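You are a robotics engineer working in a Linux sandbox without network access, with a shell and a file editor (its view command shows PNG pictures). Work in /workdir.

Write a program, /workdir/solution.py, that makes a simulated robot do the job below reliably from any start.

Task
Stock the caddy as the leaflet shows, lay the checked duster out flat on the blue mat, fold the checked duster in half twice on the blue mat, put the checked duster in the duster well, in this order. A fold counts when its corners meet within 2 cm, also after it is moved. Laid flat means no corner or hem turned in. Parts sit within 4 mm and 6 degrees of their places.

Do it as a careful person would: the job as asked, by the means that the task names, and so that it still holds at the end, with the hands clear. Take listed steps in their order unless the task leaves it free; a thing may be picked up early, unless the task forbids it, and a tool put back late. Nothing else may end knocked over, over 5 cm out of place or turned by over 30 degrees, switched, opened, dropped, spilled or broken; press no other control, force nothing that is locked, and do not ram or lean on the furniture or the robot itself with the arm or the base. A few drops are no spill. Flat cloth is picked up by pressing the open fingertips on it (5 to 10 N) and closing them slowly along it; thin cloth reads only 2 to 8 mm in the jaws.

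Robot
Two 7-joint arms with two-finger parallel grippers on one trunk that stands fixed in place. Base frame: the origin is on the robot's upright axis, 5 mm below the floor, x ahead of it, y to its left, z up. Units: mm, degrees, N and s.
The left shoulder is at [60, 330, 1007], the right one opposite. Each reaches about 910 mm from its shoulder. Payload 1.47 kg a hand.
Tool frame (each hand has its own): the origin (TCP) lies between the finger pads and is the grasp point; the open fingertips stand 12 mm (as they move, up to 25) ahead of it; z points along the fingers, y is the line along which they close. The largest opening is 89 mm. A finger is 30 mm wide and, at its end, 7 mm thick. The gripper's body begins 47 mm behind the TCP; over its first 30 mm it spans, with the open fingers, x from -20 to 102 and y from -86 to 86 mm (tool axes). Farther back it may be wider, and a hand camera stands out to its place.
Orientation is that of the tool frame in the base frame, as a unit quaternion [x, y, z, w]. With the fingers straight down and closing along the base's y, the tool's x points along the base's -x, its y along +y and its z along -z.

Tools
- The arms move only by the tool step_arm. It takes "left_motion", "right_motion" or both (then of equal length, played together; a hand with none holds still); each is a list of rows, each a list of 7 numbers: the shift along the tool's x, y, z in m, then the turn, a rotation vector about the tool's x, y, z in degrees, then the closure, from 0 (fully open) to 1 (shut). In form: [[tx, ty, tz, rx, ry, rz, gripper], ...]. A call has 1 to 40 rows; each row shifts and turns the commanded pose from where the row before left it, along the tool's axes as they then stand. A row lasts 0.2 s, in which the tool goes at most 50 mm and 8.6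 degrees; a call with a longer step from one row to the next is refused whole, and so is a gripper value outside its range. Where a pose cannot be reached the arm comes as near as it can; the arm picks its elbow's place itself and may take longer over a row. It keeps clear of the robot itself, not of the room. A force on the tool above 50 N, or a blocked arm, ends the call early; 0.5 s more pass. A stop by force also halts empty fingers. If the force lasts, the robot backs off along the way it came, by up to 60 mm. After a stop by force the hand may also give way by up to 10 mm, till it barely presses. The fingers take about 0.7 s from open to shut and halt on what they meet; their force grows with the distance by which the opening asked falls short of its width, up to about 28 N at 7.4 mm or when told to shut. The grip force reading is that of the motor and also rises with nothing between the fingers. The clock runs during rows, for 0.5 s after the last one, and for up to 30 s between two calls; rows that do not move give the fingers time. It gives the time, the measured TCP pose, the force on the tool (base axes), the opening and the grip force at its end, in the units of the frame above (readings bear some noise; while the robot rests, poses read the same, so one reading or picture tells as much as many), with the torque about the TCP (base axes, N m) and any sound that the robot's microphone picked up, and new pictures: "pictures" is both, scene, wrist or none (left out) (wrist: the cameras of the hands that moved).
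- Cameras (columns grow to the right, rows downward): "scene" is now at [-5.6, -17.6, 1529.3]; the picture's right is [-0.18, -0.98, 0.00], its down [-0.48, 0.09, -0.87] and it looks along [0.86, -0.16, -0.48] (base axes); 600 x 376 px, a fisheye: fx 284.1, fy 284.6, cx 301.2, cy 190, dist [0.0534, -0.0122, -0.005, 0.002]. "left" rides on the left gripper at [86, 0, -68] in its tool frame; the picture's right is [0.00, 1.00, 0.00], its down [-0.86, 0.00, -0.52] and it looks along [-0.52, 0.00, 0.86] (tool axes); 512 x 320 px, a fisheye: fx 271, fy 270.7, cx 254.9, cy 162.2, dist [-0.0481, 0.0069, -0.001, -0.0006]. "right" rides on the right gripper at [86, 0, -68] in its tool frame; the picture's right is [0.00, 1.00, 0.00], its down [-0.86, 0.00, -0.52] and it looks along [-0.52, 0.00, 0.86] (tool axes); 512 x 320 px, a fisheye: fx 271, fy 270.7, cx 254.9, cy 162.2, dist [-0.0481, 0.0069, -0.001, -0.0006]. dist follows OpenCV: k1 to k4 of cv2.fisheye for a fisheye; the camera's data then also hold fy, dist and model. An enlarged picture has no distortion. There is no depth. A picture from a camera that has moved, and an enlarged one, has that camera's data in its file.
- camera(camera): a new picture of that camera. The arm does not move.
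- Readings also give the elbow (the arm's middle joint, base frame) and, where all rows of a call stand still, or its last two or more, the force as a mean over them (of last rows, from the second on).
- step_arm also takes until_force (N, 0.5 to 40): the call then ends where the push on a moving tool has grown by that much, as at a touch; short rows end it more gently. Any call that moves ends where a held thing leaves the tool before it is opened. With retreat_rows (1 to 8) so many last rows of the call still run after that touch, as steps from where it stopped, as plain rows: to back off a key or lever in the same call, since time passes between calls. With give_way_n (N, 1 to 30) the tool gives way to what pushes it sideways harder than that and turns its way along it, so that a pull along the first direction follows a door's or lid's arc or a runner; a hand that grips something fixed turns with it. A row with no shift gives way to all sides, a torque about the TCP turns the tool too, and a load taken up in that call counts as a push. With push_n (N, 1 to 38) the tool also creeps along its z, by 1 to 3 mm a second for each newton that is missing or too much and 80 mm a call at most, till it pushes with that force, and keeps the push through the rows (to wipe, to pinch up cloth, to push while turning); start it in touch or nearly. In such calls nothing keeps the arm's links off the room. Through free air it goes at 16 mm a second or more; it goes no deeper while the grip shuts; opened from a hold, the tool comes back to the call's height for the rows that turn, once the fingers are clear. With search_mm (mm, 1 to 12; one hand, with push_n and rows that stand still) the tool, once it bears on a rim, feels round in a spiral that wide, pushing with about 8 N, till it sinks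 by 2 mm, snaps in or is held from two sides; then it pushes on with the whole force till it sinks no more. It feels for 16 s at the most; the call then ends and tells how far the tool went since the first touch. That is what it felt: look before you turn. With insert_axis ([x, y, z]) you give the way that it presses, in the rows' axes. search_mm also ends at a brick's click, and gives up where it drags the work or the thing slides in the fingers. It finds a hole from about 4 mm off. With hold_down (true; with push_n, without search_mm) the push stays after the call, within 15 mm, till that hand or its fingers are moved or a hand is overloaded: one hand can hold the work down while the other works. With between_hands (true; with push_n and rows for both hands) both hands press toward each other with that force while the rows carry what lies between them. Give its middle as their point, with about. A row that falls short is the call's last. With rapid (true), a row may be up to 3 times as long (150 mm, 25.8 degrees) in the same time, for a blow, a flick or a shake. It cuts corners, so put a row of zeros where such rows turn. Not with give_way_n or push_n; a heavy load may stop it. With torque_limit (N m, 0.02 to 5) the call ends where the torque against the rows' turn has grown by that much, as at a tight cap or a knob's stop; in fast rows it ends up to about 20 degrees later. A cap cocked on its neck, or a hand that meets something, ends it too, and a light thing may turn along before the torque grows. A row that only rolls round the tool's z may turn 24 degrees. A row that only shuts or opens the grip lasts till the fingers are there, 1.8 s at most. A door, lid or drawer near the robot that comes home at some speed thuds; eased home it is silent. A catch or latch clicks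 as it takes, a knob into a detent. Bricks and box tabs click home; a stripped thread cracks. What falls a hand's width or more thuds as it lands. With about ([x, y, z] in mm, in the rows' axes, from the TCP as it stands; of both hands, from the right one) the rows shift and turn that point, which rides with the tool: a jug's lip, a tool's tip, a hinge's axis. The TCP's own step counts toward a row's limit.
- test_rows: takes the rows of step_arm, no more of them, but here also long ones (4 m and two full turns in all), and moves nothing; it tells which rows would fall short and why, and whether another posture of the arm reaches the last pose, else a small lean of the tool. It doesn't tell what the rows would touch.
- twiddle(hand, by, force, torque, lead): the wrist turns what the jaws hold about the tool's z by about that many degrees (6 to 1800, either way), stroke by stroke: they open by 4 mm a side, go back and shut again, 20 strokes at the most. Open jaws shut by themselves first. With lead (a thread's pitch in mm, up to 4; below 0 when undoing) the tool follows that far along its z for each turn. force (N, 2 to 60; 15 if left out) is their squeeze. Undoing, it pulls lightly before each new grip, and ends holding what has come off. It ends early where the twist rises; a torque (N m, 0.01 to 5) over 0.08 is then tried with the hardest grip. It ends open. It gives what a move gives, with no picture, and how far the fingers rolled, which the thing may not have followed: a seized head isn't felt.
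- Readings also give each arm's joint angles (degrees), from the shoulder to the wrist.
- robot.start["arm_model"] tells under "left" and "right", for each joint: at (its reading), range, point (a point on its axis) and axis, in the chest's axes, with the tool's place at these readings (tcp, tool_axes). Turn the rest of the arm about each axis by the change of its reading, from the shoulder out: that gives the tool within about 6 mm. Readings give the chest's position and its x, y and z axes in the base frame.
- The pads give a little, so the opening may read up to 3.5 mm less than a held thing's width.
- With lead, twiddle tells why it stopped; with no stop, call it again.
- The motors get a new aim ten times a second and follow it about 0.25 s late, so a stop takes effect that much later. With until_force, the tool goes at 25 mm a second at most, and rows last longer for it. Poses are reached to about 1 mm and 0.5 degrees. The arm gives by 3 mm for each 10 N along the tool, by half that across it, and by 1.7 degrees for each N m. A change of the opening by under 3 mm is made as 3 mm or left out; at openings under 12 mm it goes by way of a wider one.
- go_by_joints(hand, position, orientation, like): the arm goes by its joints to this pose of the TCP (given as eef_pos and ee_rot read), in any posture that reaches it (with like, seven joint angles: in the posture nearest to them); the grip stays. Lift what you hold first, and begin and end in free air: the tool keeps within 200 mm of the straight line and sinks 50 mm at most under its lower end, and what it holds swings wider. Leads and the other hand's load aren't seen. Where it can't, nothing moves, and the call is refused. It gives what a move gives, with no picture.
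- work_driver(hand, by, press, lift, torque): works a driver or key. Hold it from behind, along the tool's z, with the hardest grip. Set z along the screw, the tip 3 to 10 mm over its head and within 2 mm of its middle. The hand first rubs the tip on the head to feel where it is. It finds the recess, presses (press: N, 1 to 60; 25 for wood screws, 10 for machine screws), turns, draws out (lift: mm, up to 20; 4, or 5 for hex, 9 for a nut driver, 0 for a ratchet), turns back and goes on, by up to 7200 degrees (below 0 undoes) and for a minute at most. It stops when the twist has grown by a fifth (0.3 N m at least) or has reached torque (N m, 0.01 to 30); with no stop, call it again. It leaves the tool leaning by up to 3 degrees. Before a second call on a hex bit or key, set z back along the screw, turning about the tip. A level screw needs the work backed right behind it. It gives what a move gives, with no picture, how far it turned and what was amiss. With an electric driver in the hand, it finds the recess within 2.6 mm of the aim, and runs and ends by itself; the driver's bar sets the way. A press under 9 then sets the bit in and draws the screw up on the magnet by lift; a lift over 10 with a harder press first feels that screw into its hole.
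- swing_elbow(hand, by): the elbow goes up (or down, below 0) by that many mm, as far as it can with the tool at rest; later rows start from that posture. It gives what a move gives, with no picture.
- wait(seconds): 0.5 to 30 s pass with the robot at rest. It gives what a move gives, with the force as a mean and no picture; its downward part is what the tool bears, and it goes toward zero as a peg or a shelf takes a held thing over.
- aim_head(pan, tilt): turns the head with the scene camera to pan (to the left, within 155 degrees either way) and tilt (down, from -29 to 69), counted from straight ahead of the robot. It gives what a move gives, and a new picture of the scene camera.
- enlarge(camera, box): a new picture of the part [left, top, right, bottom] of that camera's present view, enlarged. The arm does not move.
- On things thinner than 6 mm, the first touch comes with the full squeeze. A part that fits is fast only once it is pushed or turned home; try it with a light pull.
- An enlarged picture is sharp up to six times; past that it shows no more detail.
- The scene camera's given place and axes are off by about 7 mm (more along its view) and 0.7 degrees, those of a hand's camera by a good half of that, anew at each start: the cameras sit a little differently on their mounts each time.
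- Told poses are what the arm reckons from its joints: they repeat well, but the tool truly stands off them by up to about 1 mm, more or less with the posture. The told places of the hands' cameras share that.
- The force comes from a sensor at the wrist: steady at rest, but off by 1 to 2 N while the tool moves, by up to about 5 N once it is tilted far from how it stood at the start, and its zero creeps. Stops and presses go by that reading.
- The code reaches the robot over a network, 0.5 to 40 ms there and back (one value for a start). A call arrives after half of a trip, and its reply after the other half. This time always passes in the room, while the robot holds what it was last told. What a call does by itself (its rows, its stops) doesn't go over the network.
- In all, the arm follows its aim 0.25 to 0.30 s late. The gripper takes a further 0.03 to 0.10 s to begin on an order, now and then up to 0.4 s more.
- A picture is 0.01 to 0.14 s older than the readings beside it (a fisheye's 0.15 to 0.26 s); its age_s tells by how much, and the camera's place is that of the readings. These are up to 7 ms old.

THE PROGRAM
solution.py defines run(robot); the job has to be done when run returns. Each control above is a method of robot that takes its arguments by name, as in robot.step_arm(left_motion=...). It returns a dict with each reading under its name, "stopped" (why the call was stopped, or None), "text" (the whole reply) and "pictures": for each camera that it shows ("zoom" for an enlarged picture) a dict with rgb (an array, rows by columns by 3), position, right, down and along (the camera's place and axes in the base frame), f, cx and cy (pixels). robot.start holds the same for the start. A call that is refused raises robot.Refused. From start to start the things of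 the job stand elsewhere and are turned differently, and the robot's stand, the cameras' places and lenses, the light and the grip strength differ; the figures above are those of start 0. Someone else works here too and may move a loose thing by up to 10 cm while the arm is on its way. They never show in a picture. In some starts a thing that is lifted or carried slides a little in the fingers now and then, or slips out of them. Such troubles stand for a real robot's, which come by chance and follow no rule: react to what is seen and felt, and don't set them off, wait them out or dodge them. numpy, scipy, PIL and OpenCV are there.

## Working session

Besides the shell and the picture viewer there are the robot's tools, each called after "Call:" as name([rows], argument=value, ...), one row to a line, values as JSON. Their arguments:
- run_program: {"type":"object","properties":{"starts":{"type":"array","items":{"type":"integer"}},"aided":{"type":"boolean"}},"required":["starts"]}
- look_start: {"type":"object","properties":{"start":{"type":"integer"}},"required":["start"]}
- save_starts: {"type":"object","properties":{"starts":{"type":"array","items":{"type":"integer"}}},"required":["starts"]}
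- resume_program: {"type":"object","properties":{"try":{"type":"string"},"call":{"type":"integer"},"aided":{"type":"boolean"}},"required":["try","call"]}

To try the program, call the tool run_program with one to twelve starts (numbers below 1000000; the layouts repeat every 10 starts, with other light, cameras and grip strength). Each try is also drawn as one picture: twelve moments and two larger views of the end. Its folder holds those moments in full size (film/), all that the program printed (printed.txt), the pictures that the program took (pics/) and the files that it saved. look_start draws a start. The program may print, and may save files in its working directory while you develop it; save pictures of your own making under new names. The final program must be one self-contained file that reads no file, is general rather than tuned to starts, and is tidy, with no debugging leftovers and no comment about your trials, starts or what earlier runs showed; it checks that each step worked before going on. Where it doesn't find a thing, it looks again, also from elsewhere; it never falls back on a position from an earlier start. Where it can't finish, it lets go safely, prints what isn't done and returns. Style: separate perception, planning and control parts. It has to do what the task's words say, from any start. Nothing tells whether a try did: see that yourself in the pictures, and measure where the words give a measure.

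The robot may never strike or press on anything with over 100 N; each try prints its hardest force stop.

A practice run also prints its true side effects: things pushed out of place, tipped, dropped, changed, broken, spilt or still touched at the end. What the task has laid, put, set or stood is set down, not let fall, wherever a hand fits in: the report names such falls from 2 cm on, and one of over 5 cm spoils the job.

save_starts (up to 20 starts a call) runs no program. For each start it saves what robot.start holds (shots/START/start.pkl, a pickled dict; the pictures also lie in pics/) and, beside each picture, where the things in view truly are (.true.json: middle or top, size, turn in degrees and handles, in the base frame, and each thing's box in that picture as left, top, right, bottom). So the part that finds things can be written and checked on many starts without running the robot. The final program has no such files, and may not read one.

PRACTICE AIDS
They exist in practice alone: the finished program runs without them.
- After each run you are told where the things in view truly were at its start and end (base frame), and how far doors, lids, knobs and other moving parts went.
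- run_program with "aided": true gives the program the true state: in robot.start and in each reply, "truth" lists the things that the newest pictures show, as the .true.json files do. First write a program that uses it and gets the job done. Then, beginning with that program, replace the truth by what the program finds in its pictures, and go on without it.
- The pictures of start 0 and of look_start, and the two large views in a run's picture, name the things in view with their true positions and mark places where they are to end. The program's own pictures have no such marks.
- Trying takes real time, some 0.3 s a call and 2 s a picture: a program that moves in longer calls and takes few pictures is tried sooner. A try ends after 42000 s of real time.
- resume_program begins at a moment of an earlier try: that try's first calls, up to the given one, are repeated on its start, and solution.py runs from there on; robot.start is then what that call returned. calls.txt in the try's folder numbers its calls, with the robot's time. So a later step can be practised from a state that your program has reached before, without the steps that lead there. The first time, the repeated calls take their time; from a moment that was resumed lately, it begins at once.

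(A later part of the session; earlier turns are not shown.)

View /workdir/tmp/a.png

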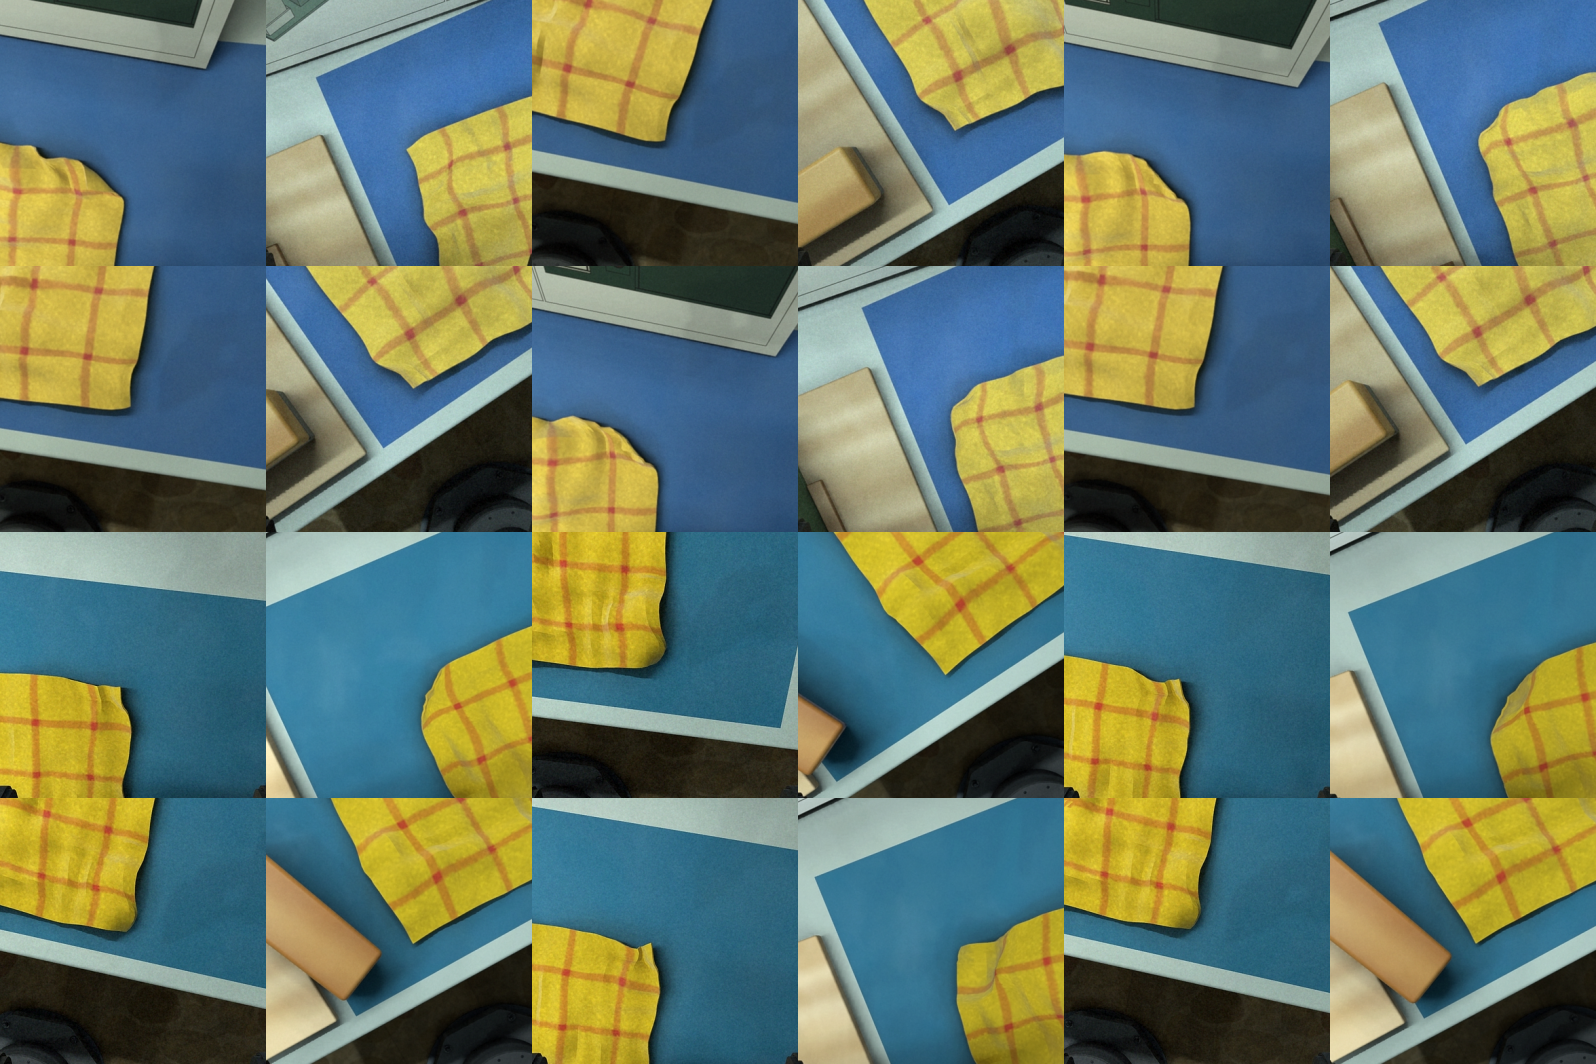

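```bash
cd /workdir && wc -l src/* && cat build.sh lg.sh
```

```text
    72 src/dev.py
    85 src/explib.py
   195 src/p1_base.py
   194 src/p2_models.py
   262 src/p3_see.py
   260 src/p4_parts.py
   143 src/p5_cloth.py
   143 src/p6_plan.py
   103 src/p75_clothplan.py
   142 src/p7_partplan.py
   174 src/p8_control.py
    77 src/p90_site.py
   196 src/p92_stock.py
   271 src/p94_duster.py
  2317 total
#!/bin/bash
# build.sh exp/NAME.py -> dev build with that run(); build.sh final -> stripped build
cd /workdir
if [ "$1" = final ]; then cat src/p[0-9]*.py | grep -v '# DEV' > solution.py
else cat src/p[0-9]*.py src/dev.py "$@" > solution.py; fi
python3 -m py_compile solution.py && wc -l solution.py
#!/bin/bash
for d in /workdir/runs/$1*; do echo "== ${d##*/}"; grep -v ' off .*\[\]$' $d/log.txt | grep -v '^    ' | grep -Ev "${2:-zzzz}" | cut -c1-${3:-230}; done
```

```bash
cd /workdir && cat src/p94_duster.py src/p75_clothplan.py
```

```text
# ======================================================================================
# The job: the duster
# ======================================================================================

TIP_DEPTH, DEEP_DEPTH = 18, 32


class ClothHandler:
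    """Looks at the duster, pinches it and lets it go."""

    def __init__(self, site):
        self.site, self.arms, self.mat = site, site.arms, site.mat
        self.ahead, self.left = site.mat.R[:, 0], site.mat.R[:, 1]
        foot = leaflet_foot(self.look().view, self.mat)
        self.relief = site.relief([box.placed(self.mat) for box in leaflet_boxes(foot)])
        # Where its far left corner is to lie (in the mat's frame): as nearly between the arms as the mat allows.
        self.far_hem = min(115, foot - 40)
        self.left_hem = float(np.clip(100 - self.mat.p[1], 100, 215))
        log("foot", foot, self.far_hem, self.left_hem)  # DEV

    def outline_in(self, view):
        return Silhouette(view, self.mat * Pose([-6, -4, 0]), MAT_SIZE / 2 + [7, 10])

    def look(self, hands=HANDS):
        """The duster on the mat, seen from the head with these hands out of the way."""
        self.arms.park({hand: CLEAR_OF_MAT[hand] for hand in hands})
        DEV["tag"] = "s"  # DEV
        sheet = self.outline_in(self.site.cameras.look("scene", self.mat.p, 300))
        log_cloth(self, sheet)  # DEV
        return sheet

    def refind(self, hand, tip, reach=35):
        found = self.outline_in(self.site.cameras.look(hand, tip.p, 65 + reach)).refind(tip, reach)
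        if found is None:
            raise Trouble("the duster has been moved")
        return found

    def peek(self, tips):
        """Finds a tip with each hand's camera from straight above, where its height does not matter."""
        self.arms.closure.update({hand: 0.0 for hand in tips})
        self.arms.travel({hand: peek_pose(hand, tip.p) for hand, tip in tips.items()}, settle=3)
        DEV["tag"] = "peek"  # DEV
        found = {hand: self.refind(hand, tip) for hand, tip in tips.items()}
        log("peek", DEV["n"], [(self.mat.local(t.p)[:2], t.bluntness) for t in found.values()])  # DEV
        return found

    def hover(self, pinches):
        for hand, pinch in pinches.items():
            self.arms.closure[hand] = closure_for(pinch.opening)
        self.arms.travel({hand: [pinch.pose.shifted(rise * UP) for rise in (160, PINCH_HOVER)]
                          for hand, pinch in pinches.items()}, settle=3)

    def gather(self, pinches):
        """Sets the open fingertips down and closes them along the cloth, all hands at once."""
        arms = self.arms
        for hand, pinch in pinches.items():
            arms.closure[hand] = closure_for(pinch.opening)
        arms.move({hand: [pinch.pose.shifted(rise * UP - pinch.shift) for rise in (35, 9)]
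                   for hand, pinch in pinches.items()}, speed=90)
        for hand in pinches:
            arms.touch(hand, arms.pose(hand).shifted(-25 * UP), 3, speed=12)
        arms.press_and_shut({hand: pinch.shift for hand, pinch in pinches.items()}, 7)
        forces = [arms.force(hand) for hand in pinches]  # DEV
        arms.lift(pinches, 14, 60)
        log("gather", DEV["n"], [(h, self.mat.local(p.point)[:2], tool_coordinates(h, p.pose)[3:].round(), p.opening, arms.opening(h)) for h, p in pinches.items()], forces)  # DEV

    def take(self, pinches, reach=35):
        """Pinches tips one after the other, each where the hand's camera finds it."""
        self.hover(pinches)
        for hand, pinch in pinches.items():
            for deeper in (0, 4, 9, 16):
                DEV["tag"] = "hover"  # DEV
                aimed = pinch.aimed_at(self.refind(hand, pinch.tip, reach), deeper)
                self.gather({hand: aimed})
                if self.arms.opening(hand) > DOUBLED_CLOTH:
                    break
                self.arms.move({hand: aimed.pose.shifted(6 * UP)}, speed=60)
                self.arms.grip({hand: aimed.opening})
                self.arms.move({hand: pinch.pose.shifted(PINCH_HOVER * UP)}, speed=120, settle=3)
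            else:
                raise Trouble("the duster could not be pinched")

    def lay_down(self, paths, speed):
        """Follows the paths, lets go at their ends and rises."""
        self.arms.move(paths, speed=speed, loaded=True)
        log_truth(self, "down")  # DEV
        self.arms.grip({hand: RELEASE_OPENING for hand in paths})
        self.arms.lift(paths, 30, 50)
        self.arms.lift(paths, 150, 200)

    def let_go(self):
        """Lowers whatever the hands still hold onto the mat, opens them and raises them."""
        arms, paths = self.arms, {}
        arms.aims.clear()
        for hand in HANDS:
            if arms.closure[hand] == 1 and arms.opening(hand) > 0.5:
                pose = arms.pose(hand)
                place = self.mat(np.clip(self.mat.local(pose.p), [-120, -200, 0], [self.far_hem, 200, 35]))
                paths[hand] = [within_reach(hand, Pose(p, pose.R)) for p in (at_height(place, pose.p[2]), place)]
        if paths:
            arms.play(arms.rows_along(paths, 80))
        arms.grip({hand: 30 for hand in HANDS})
        arms.lift([hand for hand in HANDS if arms.pose(hand).p[2] < self.mat.p[2] + 200], 170, 120)


class Spreader(ClothHandler):
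    """Turns the heap into a flat square."""

    def spread(self):
        """Lays the duster out until it lies flat and true; gives its corners."""
        for attempt in range(16):
            sheet = self.look()
            try:
                corners = self.flat_corners(sheet)
                if corners and max(c.bluntness for c in corners) < 14 and self.suits_folding(corners, 7 + attempt / 2):
                    return corners
                if sheet.share < 0.42:
                    pinches, yaws = self.draw_out(sheet.extreme(toward(180 + 60 * np.sin(2 * attempt))))
                else:
                    pinches, yaws = self.take_hem(sheet, corners)
                self.lay_out(pinches, yaws, self.stretch(pinches, yaws))
            except Trouble:
                log("TROUBLE", traceback.format_exc().splitlines()[-1])  # DEV
                self.let_go()
        raise Trouble("the duster does not lie flat")

    def flat_corners(self, sheet):
        """The closely measured corners, if the duster lies open with straight hems."""
        if not sheet.lies_open():
            return None
        far = self.peek({"right": sheet.corners[1], "left": sheet.corners[2]})
        near = self.peek({"right": sheet.corners[0], "left": sheet.corners[3]})
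        return [near["right"], far["right"], far["left"], near["left"]]

    def suits_folding(self, corners, tolerance):
        places = self.mat.local([corner.p for corner in corners])
        log("misfit", fold_misfit(places))  # DEV
        return (np.all(np.abs(places[:, :2]) < MAT_SIZE / 2) and abs(heading(places[2] - places[3])) < 15
                and fold_misfit(places) < tolerance)

    def draw_out(self, tip):
        """Lifts the heap by a tip and trails it across the mat; the left hand then takes the trailing end."""
        pinches = choose([tip_options("right", tip, DEEP_DEPTH, self.relief)])
        stations = [(pinches["right"].point + 180 * UP, pinches["right"].yaw),
                    *((self.mat([-60, y, z]), -30) for y, z in ((190, 390), (165, 340), (20, 150), (-60, 85)))]
        path = plan_route(pinches, {"right": stations}, self.relief)["right"]
        self.take(pinches, reach=60)
        self.arms.move({"right": path[:2]}, speed=180, settle=4)
        self.arms.move({"right": path[2:]}, speed=140)
        tail = self.look(["left"]).extreme(self.left)
        left = choose([tip_options("left", tail, DEEP_DEPTH, self.relief), [Option("right", path[-1], 0)]],
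                      rises=(0, PINCH_HOVER, 160))["left"]
        self.take({"left": left}, reach=60)
        return {"left": left, **pinches}, {"left": -45, "right": 45}

    def take_hem(self, sheet, corners):
        """Pinches the two tips that most likely are the ends of a hem; gives the pinches and how each is to be turned.

        Once all corners show, the blunter ones are taken, since stretching draws them out.
        """
        if corners:
            pairs = [((a.bluntness + b.bluntness) / 30, (a, b)) for a, b in zip(corners, corners[1:] + corners[:1])]
        else:
            pairs = [(sheet.hem_likeness(*pair), pair) for pair in itertools.combinations(sheet.tips(), 2)]
        plans, depth = [], TIP_DEPTH if sheet.share > 0.8 else DEEP_DEPTH
        for merit, pair in sorted(pairs, key=lambda scored: -scored[0])[:4]:
            for tips in (dict(zip(HANDS, pair)), dict(zip(HANDS, pair[::-1]))):
                line = unit(tips["left"].p - tips["right"].p)
                face = np.sign(np.cross(line, sheet.middle - tips["right"].p)[2])
                goals = {hand: Tip(self.mat([self.far_hem, y, 0]), face * unit(-self.ahead + side * self.left))
                         for hand, y, side in (("left", self.left_hem, -1), ("right", self.left_hem - DUSTER_SIZE, 1))}
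                if line @ self.left > -0.3:
                    with contextlib.suppress(Trouble):
                        pinches = choose([tip_options(hand, tips[hand], depth, self.relief, goals[hand]) for hand in HANDS],
                                         rises=(0, -PINCH_HOVER))
                        cost = sum(pinch.cost for pinch in pinches.values()) / 500 - 0.1 * line @ self.left
                        plans.append((merit - cost, pinches, goals))
                        log("   pair", [self.mat.local(t.p)[:2].round() for t in tips.values()], merit, cost)  # DEV
        if not plans:
            raise Trouble("no hem of the duster is within reach")
        _, pinches, goals = max(plans, key=lambda plan: plan[0])
        self.take(pinches, reach=50)
        return pinches, {hand: pinches[hand].yaw_for(goal.inward, goal.p) for hand, goal in goals.items()}

    def stretch(self, pinches, yaws):
        """Lifts the cloth and draws the hands apart until it is taut; gives the width between them."""
        held = {hand: self.arms.pose(hand)(pinch.pose.local(pinch.point)) for hand, pinch in pinches.items()}
        slack = np.clip(norm(held["left"] - held["right"]), 130, 215)
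        stations = {}
        for hand, y in (("left", 185), ("right", 185 - slack)):
            low, high = at_height(held[hand], self.mat.p[2] + 110), self.mat([-80, y, 310])
            yaw = tool_coordinates(hand, self.arms.pose(hand))[3]
            stations[hand] = [(low + share * (high - low), yaw + share * (yaws[hand] - yaw)) for share in (0.1, 0.5, 1)]
        paths = plan_route(pinches, stations, self.relief)
        self.arms.move(paths, speed=160, loaded=True)
        self.arms.touch("right", paths["right"][-1].shifted((slack - 420) * self.left), 2.5)
        width = norm(self.arms.pose("left")([0, 0, 25]) - self.arms.pose("right")([0, 0, 25]))
        log("width", width, self.arms.force("right"), [self.arms.opening(h) for h in HANDS])  # DEV
        if min(map(self.arms.opening, HANDS)) < 1:
            raise Trouble("the duster slipped out of the fingers")
        return width

    def lay_out(self, pinches, yaws, width):
        """Lets the cloth hang in front of the table and draws it over the edge onto the mat."""
        inset = norm(pinches["left"].point - pinches["left"].tip.p) / np.sqrt(2)
        end = self.far_hem - inset - np.interp(width, (290, 380), (0, 25))
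        left = min(max(self.left_hem - inset, width - 205), 215)
        stations = {hand: [(self.mat([x, min(left, y) + offset, z]), yaws[hand]) for x, y, z in
                           ((-250, 180, 295), (-250, 180, 200), (-150, 190, 90), (end - 40, 215, 22), (end, 215, 4))]
                    for hand, offset in (("left", 0), ("right", 4 - width))}
        self.lay_down(plan_route(pinches, stations, self.relief), 140)


class Duster(Spreader):
    """Folds the flat duster by lifting it along the line of each fold, and stows it."""

    def fold(self, pinches, ys, least_opening):
        """Pinches up a ridge, so that the halves hang side by side, and draws them over the table's edge."""
        stations = {}
        for (hand, pinch), y in zip(pinches.items(), ys):
            line = [self.mat([x, y, z]) for x, z in ((-245, 175), (-245, 80), (-170, 45), (-65, 22), (-25, 5))]
            stations[hand] = [(pinch.point + 175 * UP, pinch.yaw), *((p, pinch.yaw_for(self.ahead, line[0])) for p in line)]
        paths = plan_route(pinches, stations, self.relief)
        self.hover(pinches)
        self.gather(pinches)
        log_truth(self, "pinched")  # DEV
        if min(map(self.arms.opening, pinches)) < least_opening:
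            raise Trouble("the duster could not be pinched")
        self.lay_down(paths, 100)

    def fold_once(self, corners):
        right, left = (corners[0].p + corners[1].p) / 2, (corners[2].p + corners[3].p) / 2
        line = unit(left - right)
        pinches = choose([pinch_options(hand, point, np.cross(line, UP), 30, self.relief)
                          for hand, point in (("left", left - 2 * line), ("right", right + 2 * line))])
        self.fold(pinches, (self.left_hem - 20, self.left_hem - 16 - norm(left - right)), DOUBLED_CLOTH)

    def fold_again(self):
        sheet = self.look()
        if not 0.42 < sheet.share < 0.6:
            raise Trouble("the first fold went wrong")
        ends = self.peek({"right": sheet.corners[0], "left": sheet.corners[3]})
        way = unit(ends["left"].p - ends["right"].p)
        middle = (ends["left"].p + ends["right"].p) / 2 + 60 * np.cross(way, UP)
        options = [pinch for hand, side in itertools.product(HANDS, (1, -1))
                   for pinch in pinch_options(hand, middle, side * way, 36, self.relief)]
        for pinch in options:
            pinch.cost += pinch.strain(self.ahead, self.mat([-245, 140, 0]))
        pinches = choose([options])
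        self.arms.park({hand: CLEAR_OF_MAT[hand] for hand in HANDS if hand not in pinches})
        self.fold(pinches, [140], 2.2)

    def stow(self):
        """The left hand takes the folded duster by its last fold and draws it over the well's near wall."""
        sheet, caddy = self.look(), self.site.caddy
        if not 0.2 < sheet.share < 0.32:
            raise Trouble("the second fold went wrong")
        self.arms.closure["left"] = 0; self.arms.travel({"left": peek_pose("left", sheet.middle - 20 * self.ahead)}, settle=3); DEV["tag"] = "top"; self.site.cameras.look("left", sheet.middle, 125)  # DEV
        right, left = sheet.corners[1].p, sheet.corners[2].p
        way = unit(np.cross(UP, left - right))
        pinches = choose([pinch_options("left", (left + right) / 2 + 30 * way, way, 44, self.relief, 22 * way)])
        pinch, yaw = pinches["left"], pinches["left"].yaw_for(-caddy.R[:, 0], caddy.p)
        stations = [(pinch.point + 200 * UP, pinch.yaw),
                    *((caddy([x, 0, z]), yaw) for x, z in ((-135, 195), (-135, 135), (-70, 90), (30, 40), (68, 6)))]
        paths = plan_route(pinches, {"left": stations}, self.relief)
        self.hover(pinches)
        self.gather(pinches)
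        log_truth(self, "pinched")  # DEV
        self.lay_down(paths, 100)


# ======================================================================================
# Planning: holding the duster
# ======================================================================================

PINCH_HOVER, PINCH_OVERHANG, RELEASE_OPENING = 70, 9, 16
DOUBLED_CLOTH = 1.25


@dataclass
class Pinch(Option):
    """A way to pinch the cloth: the fingers close along way and meet at point, while the hand moves by shift."""
    point: np.ndarray
    way: np.ndarray
    opening: float
    shift: np.ndarray
    tip: Tip = None

    @property
    def yaw(self):
        return tool_coordinates(self.hand, self.pose)[3]

    def yaw_for(self, way, point):
        """The yaw that turns the pinch this way at point, as far as the wrist rolls with ease."""
        ahead = azimuth(self.hand, point)
        return ahead + np.clip(wrap(self.yaw + heading(way) - heading(self.way) - ahead), -120, 120)

    def aimed_at(self, tip, deeper):
        """The same pinch for a tip that lies a little elsewhere, gathering so much more."""
        move = tip.p - self.tip.p + deeper * self.way
        return Pinch(self.hand, self.pose.shifted(move), self.cost, self.point + move, self.way, self.opening + deeper,
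                     self.shift + deeper / 2 * self.way, tip)

    def strain(self, way, point):
        """How hard it is on the wrist to turn the pinch this way at point."""
        roll = abs(wrap(self.yaw + heading(way) - heading(self.way) - azimuth(self.hand, point)))
        return 0.1 * roll + 0.6 * max(roll - 120, 0)


def pinch_options(hand, point, way, opening, relief, shift=np.zeros(3)):
    """The poses in which both fingertips stand on the mat for this pinch."""
    options = []
    for yaw, tilt in itertools.product(heading(way) + vec(-90, 90), range(-16, 53, 4)):
        R = tool_pose(point, yaw, tilt * toward(yaw)).R
        pose = Pose(point - R @ [-13 * np.clip(R[2, 0] / 0.17, -1, 1), 0, fingertip_lead(0)], R)
        opened = pose.shifted(-shift + (fingertip_lead(opening) - fingertip_lead(0)) * -R[:, 2])
        if reachable(hand, pose) and reachable(hand, opened) and relief.under_hand(opened, opening) > -4:
            options.append(Pinch(hand, pose, abs(tilt) + 0.1 * abs(wrist_roll(hand, pose)), point, way, opening, shift))
    return options


def tip_options(hand, tip, depth, relief, goal=None):
    """The ways to gather so much cloth at a tip against the inner finger. goal tells where the tip will go."""
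    options, opening = [], depth + PINCH_OVERHANG
    for skew in range(-45, 46, 15):
        way = turn_z(skew) @ tip.inward
        for pinch in pinch_options(hand, tip.p + 7 * tip.inward + (depth - 7) * way, way, opening, relief, opening / 2 * way):
            pinch.tip = tip
            pinch.cost += skew ** 2 / 40 + (pinch.strain(goal.inward, goal.p) if goal else 0)
            options.append(pinch)
    return options


def holding_options(pinch, point, yaw, relief, before):
    """The tool poses that hold the pinched cloth at point, with no part of the fingertips below it."""
    held, options = pinch.pose.local(pinch.point), []
    fingers = np.vstack([box.corners() for box in hand_boxes(RELEASE_OPENING)[:2]])
    leans = [np.zeros(2), *(size * toward(way)[:2] for size in range(6, 67, 6) for way in range(0, 360, 20))]
    for lean in leans:
        R = tool_pose(point, yaw, lean).R
        pose = Pose(at_height(point - R @ held, point[2] - (fingers @ R[2]).min()), R)
        if reachable(pinch.hand, pose) and relief.under_hand(pose, RELEASE_OPENING) > 0:
            options.append(Option(pinch.hand, pose, norm(lean) ** 2 + 0.5 * norm(lean - before) ** 2))
    return options


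def plan_route(pinches, stations, relief):
    """Tool paths that take the pinched cloth through stations: for each hand a list of (point, yaw)."""
    paths = {hand: [pinch.pose] for hand, pinch in pinches.items()}
    for step in zip(*(stations[hand] for hand in pinches)):
        chosen = choose([holding_options(pinch, *station, relief, tool_coordinates(hand, paths[hand][-1])[4:])
                         for (hand, pinch), station in zip(pinches.items(), step)])
        for hand, option in chosen.items():
            paths[hand].append(option.pose)
    return {hand: path[1:] for hand, path in paths.items()}


def peek_pose(hand, point):
    """A tool pose that puts the hand's camera straight above point."""
    yaw = azimuth(hand, point)
    for tilt in range(20, 60, 4):
        R = tool_pose(point, yaw, tilt * toward(yaw)).R
        pose = Pose(point + 210 * UP - R @ CAMERA_PLACE, R)
        if spare_reach(hand, pose) >= 0:
            break
    return pose


def fold_misfit(corners):
    """How far apart corners that lie like this would end up after a perfect first fold."""
    line = unit(corners[2] + corners[3] - corners[0] - corners[1])
    return max(abs((corners[1] - corners[0]) @ line), abs((corners[2] - corners[3]) @ line))
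```

```bash
cd /workdir && cat src/p5_cloth.py src/p8_control.py
```

```text
# ======================================================================================
# Perception: the duster
# ======================================================================================

@dataclass
class Tip:
    """A pointed place of the duster's outline, the direction into the cloth, and how much of the point is missing."""
    p: np.ndarray
    inward: np.ndarray
    bluntness: float = 0.0


class Silhouette:
    """The duster as a view shows it on a level plane, drawn with one pixel per mm.

    It is looked for within half (x, y) of the frame's origin, where the ground is blue, green or grey.
    """

    def __init__(self, view, frame, half):
        self.view, self.frame, self.half = view, frame, np.asarray(half, float)
        self.rgb = view.plan(view.rgb, frame.shifted(2 * UP), self.half, 1.0)
        red, green, blue = cv2.split(cv2.GaussianBlur(self.rgb, (0, 0), 0.9))
        warm = (red - blue > 0.25 * (red + blue) + 3) & (red > 0.8 * green)
        warm = cv2.morphologyEx(warm.astype(np.uint8), cv2.MORPH_OPEN, np.ones((3, 3), np.uint8))
        warm = cv2.morphologyEx(warm, cv2.MORPH_CLOSE, cv2.getStructuringElement(cv2.MORPH_ELLIPSE, (9, 9)))
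        contours = cv2.findContours(warm, cv2.RETR_EXTERNAL, cv2.CHAIN_APPROX_NONE)[0]
        contour = max(contours, key=cv2.contourArea, default=np.zeros((1, 1, 2), np.int32))
        self.share = cv2.contourArea(contour) / DUSTER_SIZE ** 2
        self.mask = cv2.drawContours(np.zeros_like(warm), [contour], -1, 1, -1)
        self.outline = self.points_at(even_loop(contour[:, 0].astype(float)))
        self.middle = self.outline.mean(0)
        self.weave = weave_directions(green / (red + 1), self.mask)

    def points_at(self, pixels):
        return self.frame(np.insert(pixels[..., ::-1] - self.half, 2, 0, axis=-1))

    def pixels_at(self, points):
        return (self.frame.local(points)[..., :2] + self.half)[..., ::-1]

    def tip_at(self, index):
        ahead, behind = (self.outline[(index + s * np.arange(20, 45)) % len(self.outline)].mean(0) for s in (1, -1))
        point = self.outline[index]
        return Tip(point, unit(np.cross(UP, unit(ahead - point) - unit(behind - point))))

    def tips(self, arm=22):
        """The places where the outline turns outward by more than 30 degrees."""
        ahead, behind = (unit(np.roll(self.outline, -k, 0) - self.outline) for k in (arm, -arm))
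        bend = np.degrees(np.arctan2(np.cross(-behind, ahead)[:, 2], np.sum(-behind * ahead, -1)))
        peaks = np.flatnonzero((bend > 30) & (bend == ndimage.maximum_filter1d(bend, 2 * arm, mode="wrap")))
        return [self.tip_at(index) for index in peaks]

    def extreme(self, way):
        return self.tip_at((self.outline @ way).argmax())

    def refind(self, tip, reach):
        """The tip as this view shows it: the outline's outermost point near there, or None."""
        offset = self.outline - tip.p
        outward = -offset @ tip.inward - 0.3 * np.abs(offset @ np.cross(UP, tip.inward))
        best = np.where(norm(offset) < reach + 5, outward, -np.inf).argmax()
        if norm(offset[best]) >= reach:
            return None
        depths = np.arange(25, 50, 2.0)
        across = self.outline[best] + depths[:, None, None] * tip.inward + np.outer(range(-90, 91), np.cross(UP, tip.inward))
        widths = sample(self.mask.astype(np.float32), self.pixels_at(across)).sum(1)
        return Tip(self.outline[best], tip.inward, float(np.median(widths / 2 - depths)))

    def corners(self):
        """The corners of the four-sided figure that fits the outline: near right, far right, far left, near left."""
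        points = self.frame.local(self.outline)[:, :2].astype(np.float32)
        quad = cv2.boxPoints(cv2.minAreaRect(points))
        quad = quad[::-1] if cv2.contourArea(quad, oriented=True) < 0 else quad
        for _ in range(3):
            lines = [fit_side(points, a, b) for a, b in zip(quad, np.roll(quad, -1, 0))]
            crossings = np.cross(np.roll(lines, 1, 0), lines)
            if np.abs(crossings[:, 2]).min() > 0.5:
                quad = crossings[:, :2] / crossings[:, 2:]
        quad = self.frame(np.insert(np.roll(quad, -quad.sum(1).argmin(), 0), 2, 0, axis=1))
        return [Tip(q, unit(unit(a - q) + unit(b - q))) for q, a, b in zip(quad, np.roll(quad, 1, 0), np.roll(quad, -1, 0))]

    def sides(self):
        """The lengths of the right, far, left and near side."""
        quad = np.array([corner.p for corner in self.corners])
        return norm(np.roll(quad, -1, 0) - quad)

    def gaps(self, points):
        """How far points lie from the outline."""
        return norm(np.asarray(points)[:, None] - self.outline[::2]).min(1)

    def raggedness(self):
        """The greatest distance from the sides of the four-sided figure to the outline."""
        quad = np.array([corner.p for corner in self.corners])
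        return float(self.gaps(np.linspace(quad, np.roll(quad, -1, 0), 30)[3:-3].reshape(-1, 3)).max())

    def lies_open(self):
        """A hem that is turned in shortens two sides, or leaves a bay in the outline."""
        return self.share > 0.95 and self.sides().min() > DUSTER_SIZE - 12 and self.raggedness() < 12

    def hem_likeness(self, a, b):
        """How well the stretch between two tips passes for a whole hem: that long, straight and along the checks."""
        length, line = norm(b.p - a.p), np.linspace(a.p, b.p, 60)
        inward = unit(np.cross(UP, b.p - a.p))
        inward *= np.sign(inward @ (self.middle - a.p))
        weave = sample(self.weave, self.pixels_at(line[:, None] + np.arange(8, 50, 2)[:, None] * inward)).reshape(-1, 2)
        aligned = weave.sum(0) @ toward(4 * (heading(b.p - a.p) - self.frame.yaw))[:2] / (norm(weave).sum() + 1e-9)
        beyond = np.ptp(self.outline[(self.outline - a.p) @ inward < 60] @ unit(b.p - a.p)) - length
        return (min(length, DUSTER_SIZE) / 100 - max(length - DUSTER_SIZE - 25, 0) / 30 - beyond / 100
                + 0.5 * aligned + 0.5 * np.mean(self.gaps(line) < 12))


def even_loop(pixels):
    """A closed contour, smoothed and spaced by one pixel; it runs anticlockwise as seen from above."""
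    smooth = ndimage.gaussian_filter1d(pixels, 1.5, axis=0, mode="wrap")
    if cv2.contourArea(smooth.astype(np.float32), oriented=True) > 0:
        smooth = smooth[::-1]
    closed = np.vstack([smooth, smooth[:1]])
    along = np.r_[0, np.cumsum(norm(np.diff(closed, axis=0)))]
    return np.stack([np.interp(np.arange(max(along[-1], 1)), along, values) for values in closed.T], -1)


def fit_side(points, a, b):
    """The line (in homogeneous form) through the points along the middle of the stretch from a to b."""
    way = unit(b - a)
    along, across = (points - a) @ way / max(norm(b - a), 1), (points - a) @ [-way[1], way[0]]
    near = points[(np.abs(along - 0.5) < 0.36) & (np.abs(across) < 45)]
    dx, dy, x, y = cv2.fitLine(near, cv2.DIST_HUBER, 0, 0.01, 0.01).ravel() if len(near) > 10 else (*way, *a)
    return vec(-dy, dx, x * dy - y * dx)


def weave_directions(greenness, mask):
    """For each pixel a vector at four times the heading of the red lines there, as long as they are strong."""
    slope = ndimage.gaussian_filter(greenness, 1.5, order=(1, 0)) + 1j * ndimage.gaussian_filter(greenness, 1.5, order=(0, 1))
    fourfold = slope ** 4 / (np.abs(slope) ** 2 + 1e-12) * cv2.erode(mask, np.ones((11, 11), np.uint8))
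    return np.dstack([fourfold.real, fourfold.imag]).astype(np.float32)


def leaflet_foot(view, mat):
    """How far back (x in its frame) the mat is free of the leaflet."""
    white = view.plan(view.likeness("white"), mat, MAT_SIZE / 2 - [0, 6], 1.0) > 0.5
    covered = ndimage.binary_opening(white, np.ones((5, 15))).any(1)
    return min([x for x in np.flatnonzero(covered) - MAT_SIZE[0] / 2 if x > 120], default=MAT_SIZE[0] / 2)


# ======================================================================================
# Control: arms and cameras
# ======================================================================================

ROW_TIME, ROWS_PER_CALL, ROW_TURN = 0.2, 40, 8.0


def closure_for(opening):
    return float(np.clip(1 - opening / MAX_OPENING, 0, 1))


def as_path(poses):
    return poses if isinstance(poses, list) else [poses]


class Arms:
    """Moves the hands through tool poses given in the base frame."""

    def __init__(self, robot):
        self.robot, self.state = robot, dict(robot.start)
        self.closure = {hand: 1.0 if self.state[f"{hand}_grip_force"] > 5 else closure_for(self.opening(hand))
                        for hand in HANDS}
        self.aims = {}

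    def pose(self, hand):
        return Pose(self.state[f"{hand}_eef_pos"], Rotation.from_quat(self.state[f"{hand}_ee_rot"]).as_matrix())

    def opening(self, hand):
        return float(self.state[f"{hand}_opening"])

    def force(self, hand):
        return vec(*self.state[f"{hand}_ft_force"])

    def shape(self, hand):
        return [box.placed(self.pose(hand)) for box in hand_boxes(self.opening(hand))]

    def coordinates(self, hand):
        """Where the next rows begin: under a load that bends the arm, this is its last aim and not its reading."""
        roll = self.state[f"{hand}_joint angles"][6] * (1 if hand == "left" else -1)
        return tool_coordinates(hand, self.aims.pop(hand, self.pose(hand)), roll)

    def play(self, rows, **options):
        """Runs rows for one hand or both; gives the reason if they were stopped."""
        for first in range(0, max(map(len, rows.values())), ROWS_PER_CALL):
            motions = {f"{hand}_motion": np.array(r[first:first + ROWS_PER_CALL], float).tolist()
                       for hand, r in rows.items()}
            self.state.update(self.robot.step_arm(**motions, **options))
            if self.state["stopped"]:
                if "as much as was asked" not in self.state["stopped"]: log("   STOPPED:", self.state["stopped"][:150], [self.force(h) for h in rows])  # DEV
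                return self.state["stopped"]
        return None

    def rows_along(self, paths, speed):
        """Rows that lead the hands through their waypoints in step with each other."""
        knots = {hand: np.array([self.coordinates(hand), *(tool_coordinates(hand, pose) for pose in path)])
                 for hand, path in paths.items()}
        legs = np.array([np.diff(k, axis=0) for k in knots.values()])
        lengths = np.maximum(norm(legs[..., :3]) / (speed * ROW_TIME),
                             (np.abs(legs[..., 3]) + norm(legs[..., 4:])) / ROW_TURN).max(0)
        times = np.r_[0, np.cumsum(lengths + 1e-6)]
        ticks = np.linspace(0, times[-1], int(np.ceil(times[-1])) + 1)
        rows = {}
        for hand, knot in knots.items():
            poses = [tool_pose(c[:3], c[3], c[4:]) for c in np.array([np.interp(ticks, times, k) for k in knot.T]).T]
            steps = [a.inverse() * b for a, b in zip(poses, poses[1:])]
            rows[hand] = [[*s.p / 1000, *Rotation.from_matrix(s.R).as_rotvec(degrees=True), self.closure[hand]]
                          for s in steps]
        return rows

    def still(self, hand, count):
        return [[0] * 6 + [self.closure[hand]]] * count

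    def move(self, paths, speed=230, settle=2, loaded=False):
        """Moves through free air; each hand is given a pose or a list of them, and leans where it must."""
        paths = {hand: [within_reach(hand, pose) for pose in as_path(path)] for hand, path in paths.items()}
        rows = self.rows_along(paths, speed)
        stopped = self.play({hand: r + self.still(hand, settle) for hand, r in rows.items()})
        if stopped:
            raise Trouble(f"a move was {stopped}")
        for hand, path in paths.items():
            miss, twist = norm(self.pose(hand).p - path[-1].p), angle_between(self.pose(hand).R, path[-1].R)
            if miss > 3 + 9 * loaded or twist > 1.5 + loaded: log("   off", hand, tool_coordinates(hand, path[-1]), miss, twist, spare_reach(hand, path[-1]), self.state[f"{hand}_joint angles"], [l for l in self.state["text"].split("\n") if not l.startswith(("left_", "right_", "time", "chest", "head")) and "allow a turn" not in l][:2])  # DEV
            if miss > 25 or twist > 8:
                raise Trouble(f"the {hand} hand fell short of its aim")
            if loaded:
                self.aims[hand] = path[-1]

    def travel(self, paths, settle=2):
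        """Moves hands that are not tied to each other, in an order that keeps the arms apart."""
        paths = {hand: as_path(path) for hand, path in paths.items()}
        for group in moving_order({hand: self.pose(hand) for hand in HANDS}, paths):
            self.move({hand: paths[hand] for hand in group}, settle=settle)

    def park(self, poses):
        """Moves to these poses, high over the table, and there restores a posture that has drifted."""
        for attempt in range(2):
            try:
                self.travel(poses)
            except Trouble:
                if attempt:
                    raise
            for hand, pose in poses.items():
                joints = self.state[f"{hand}_joint angles"]
                if joints[1] < 0 or abs(joints[2]) > 30 or joints[5] < 0:
                    self.restore(hand, pose)
            if all(norm(self.pose(hand).p - pose.p) < 25 for hand, pose in poses.items()):
                return

    def restore(self, hand, pose):
        before = self.state[f"{hand}_joint angles"]  # DEV
        with contextlib.suppress(self.robot.Refused):
            self.state.update(self.robot.go_by_joints(hand=hand, position=pose.p.tolist(), like=PARKED_JOINTS,
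                                                      orientation=Rotation.from_matrix(pose.R).as_quat().tolist()))
        log("   restore", hand, np.round(before), np.round(self.state[f"{hand}_joint angles"]), self.state["stopped"])  # DEV

    def touch(self, hand, path, force, speed=25):
        """Moves slowly toward a pose, or through a list of them, until the hand meets this force; tells whether it did."""
        return bool(self.play(self.rows_along({hand: as_path(path)}, speed), until_force=force))

    def grip(self, openings, rows=1):
        """Sets the openings of the hands, spread over so many rows."""
        ramps = {hand: np.linspace(self.closure[hand], closure_for(width), rows + 1)[1:]
                 for hand, width in openings.items()}
        self.closure.update({hand: ramp[-1] for hand, ramp in ramps.items()})
        return self.play({hand: [[0] * 6 + [c] for c in ramp] for hand, ramp in ramps.items()})

    def lift(self, hands, height, speed):
        """Raises the hands from where they are, whatever they hold."""
        if hands:
            paths = {hand: [within_reach(hand, self.pose(hand).shifted(height * UP))] for hand in hands}
            self.play(self.rows_along(paths, speed))

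    def press_and_shut(self, shifts, force):
        """Presses the fingertips down and closes them slowly, while each hand moves by its shift."""
        count, rows = 1 + int(max(map(self.opening, shifts)) / 3.5), {}
        for hand, shift in shifts.items():
            step = self.pose(hand).R.T @ shift / count / 1000
            rows[hand] = self.still(hand, 4) + [[*step, 0, 0, 0, c] for c in np.linspace(self.closure[hand], 1, count + 1)[1:]]
            self.closure[hand] = 1.0
            rows[hand] += self.still(hand, 2)
        down = unit(-sum(self.pose(hand).R[2] for hand in shifts))
        return self.play(rows, push_n=force, insert_axis=down.tolist())


class Cameras:
    """Takes enlarged pictures and keeps what is known of each camera's mounting error and colour cast."""

    def __init__(self, robot, arms):
        self.robot, self.arms = robot, arms
        self.mounts = {name: np.zeros(6) for name in ("scene", *HANDS)}
        self.whites, self.lenses, self.places = {}, {}, {}
        for hand in HANDS:
            picture = robot.start["pictures"].get(hand) or robot.camera(camera=hand)["pictures"][hand]
            self.lenses[hand], self.places[hand] = picture, arms.pose(hand).inverse() * told_pose(picture)

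    def aim_head(self, pan, tilt):
        self.lenses["scene"] = self.robot.aim_head(pan=pan, tilt=tilt)["pictures"]["scene"]
        self.places["scene"] = told_pose(self.lenses["scene"])

    def look(self, name, target, radius):
        """An enlarged view of what lies within radius of target."""
        lens = self.lenses[name]
        local = (self.arms.pose(name) * self.places[name] if name in HANDS else self.places[name]).local(target)
        size = vec(*lens["rgb"].shape[1::-1])
        half = np.clip(lens["f"] * np.arctan2(radius, norm(local)), size[0] / 12, size[1] / 2)
        middle = np.clip(fisheye_pixel(lens, local), half, size - half)
        box = [int(round(v)) for v in (*(middle - half), *(middle + half))]
        picture = self.robot.enlarge(camera=name, box=box)["pictures"]["zoom"]
        view = View(picture, self.mounts[name], screens=[box for hand in HANDS for box in self.arms.shape(hand)])
        view.balance(self.whites.setdefault(name, white_point(view)))
        keep_view(name, picture, view, self)  # DEV
        return view
```

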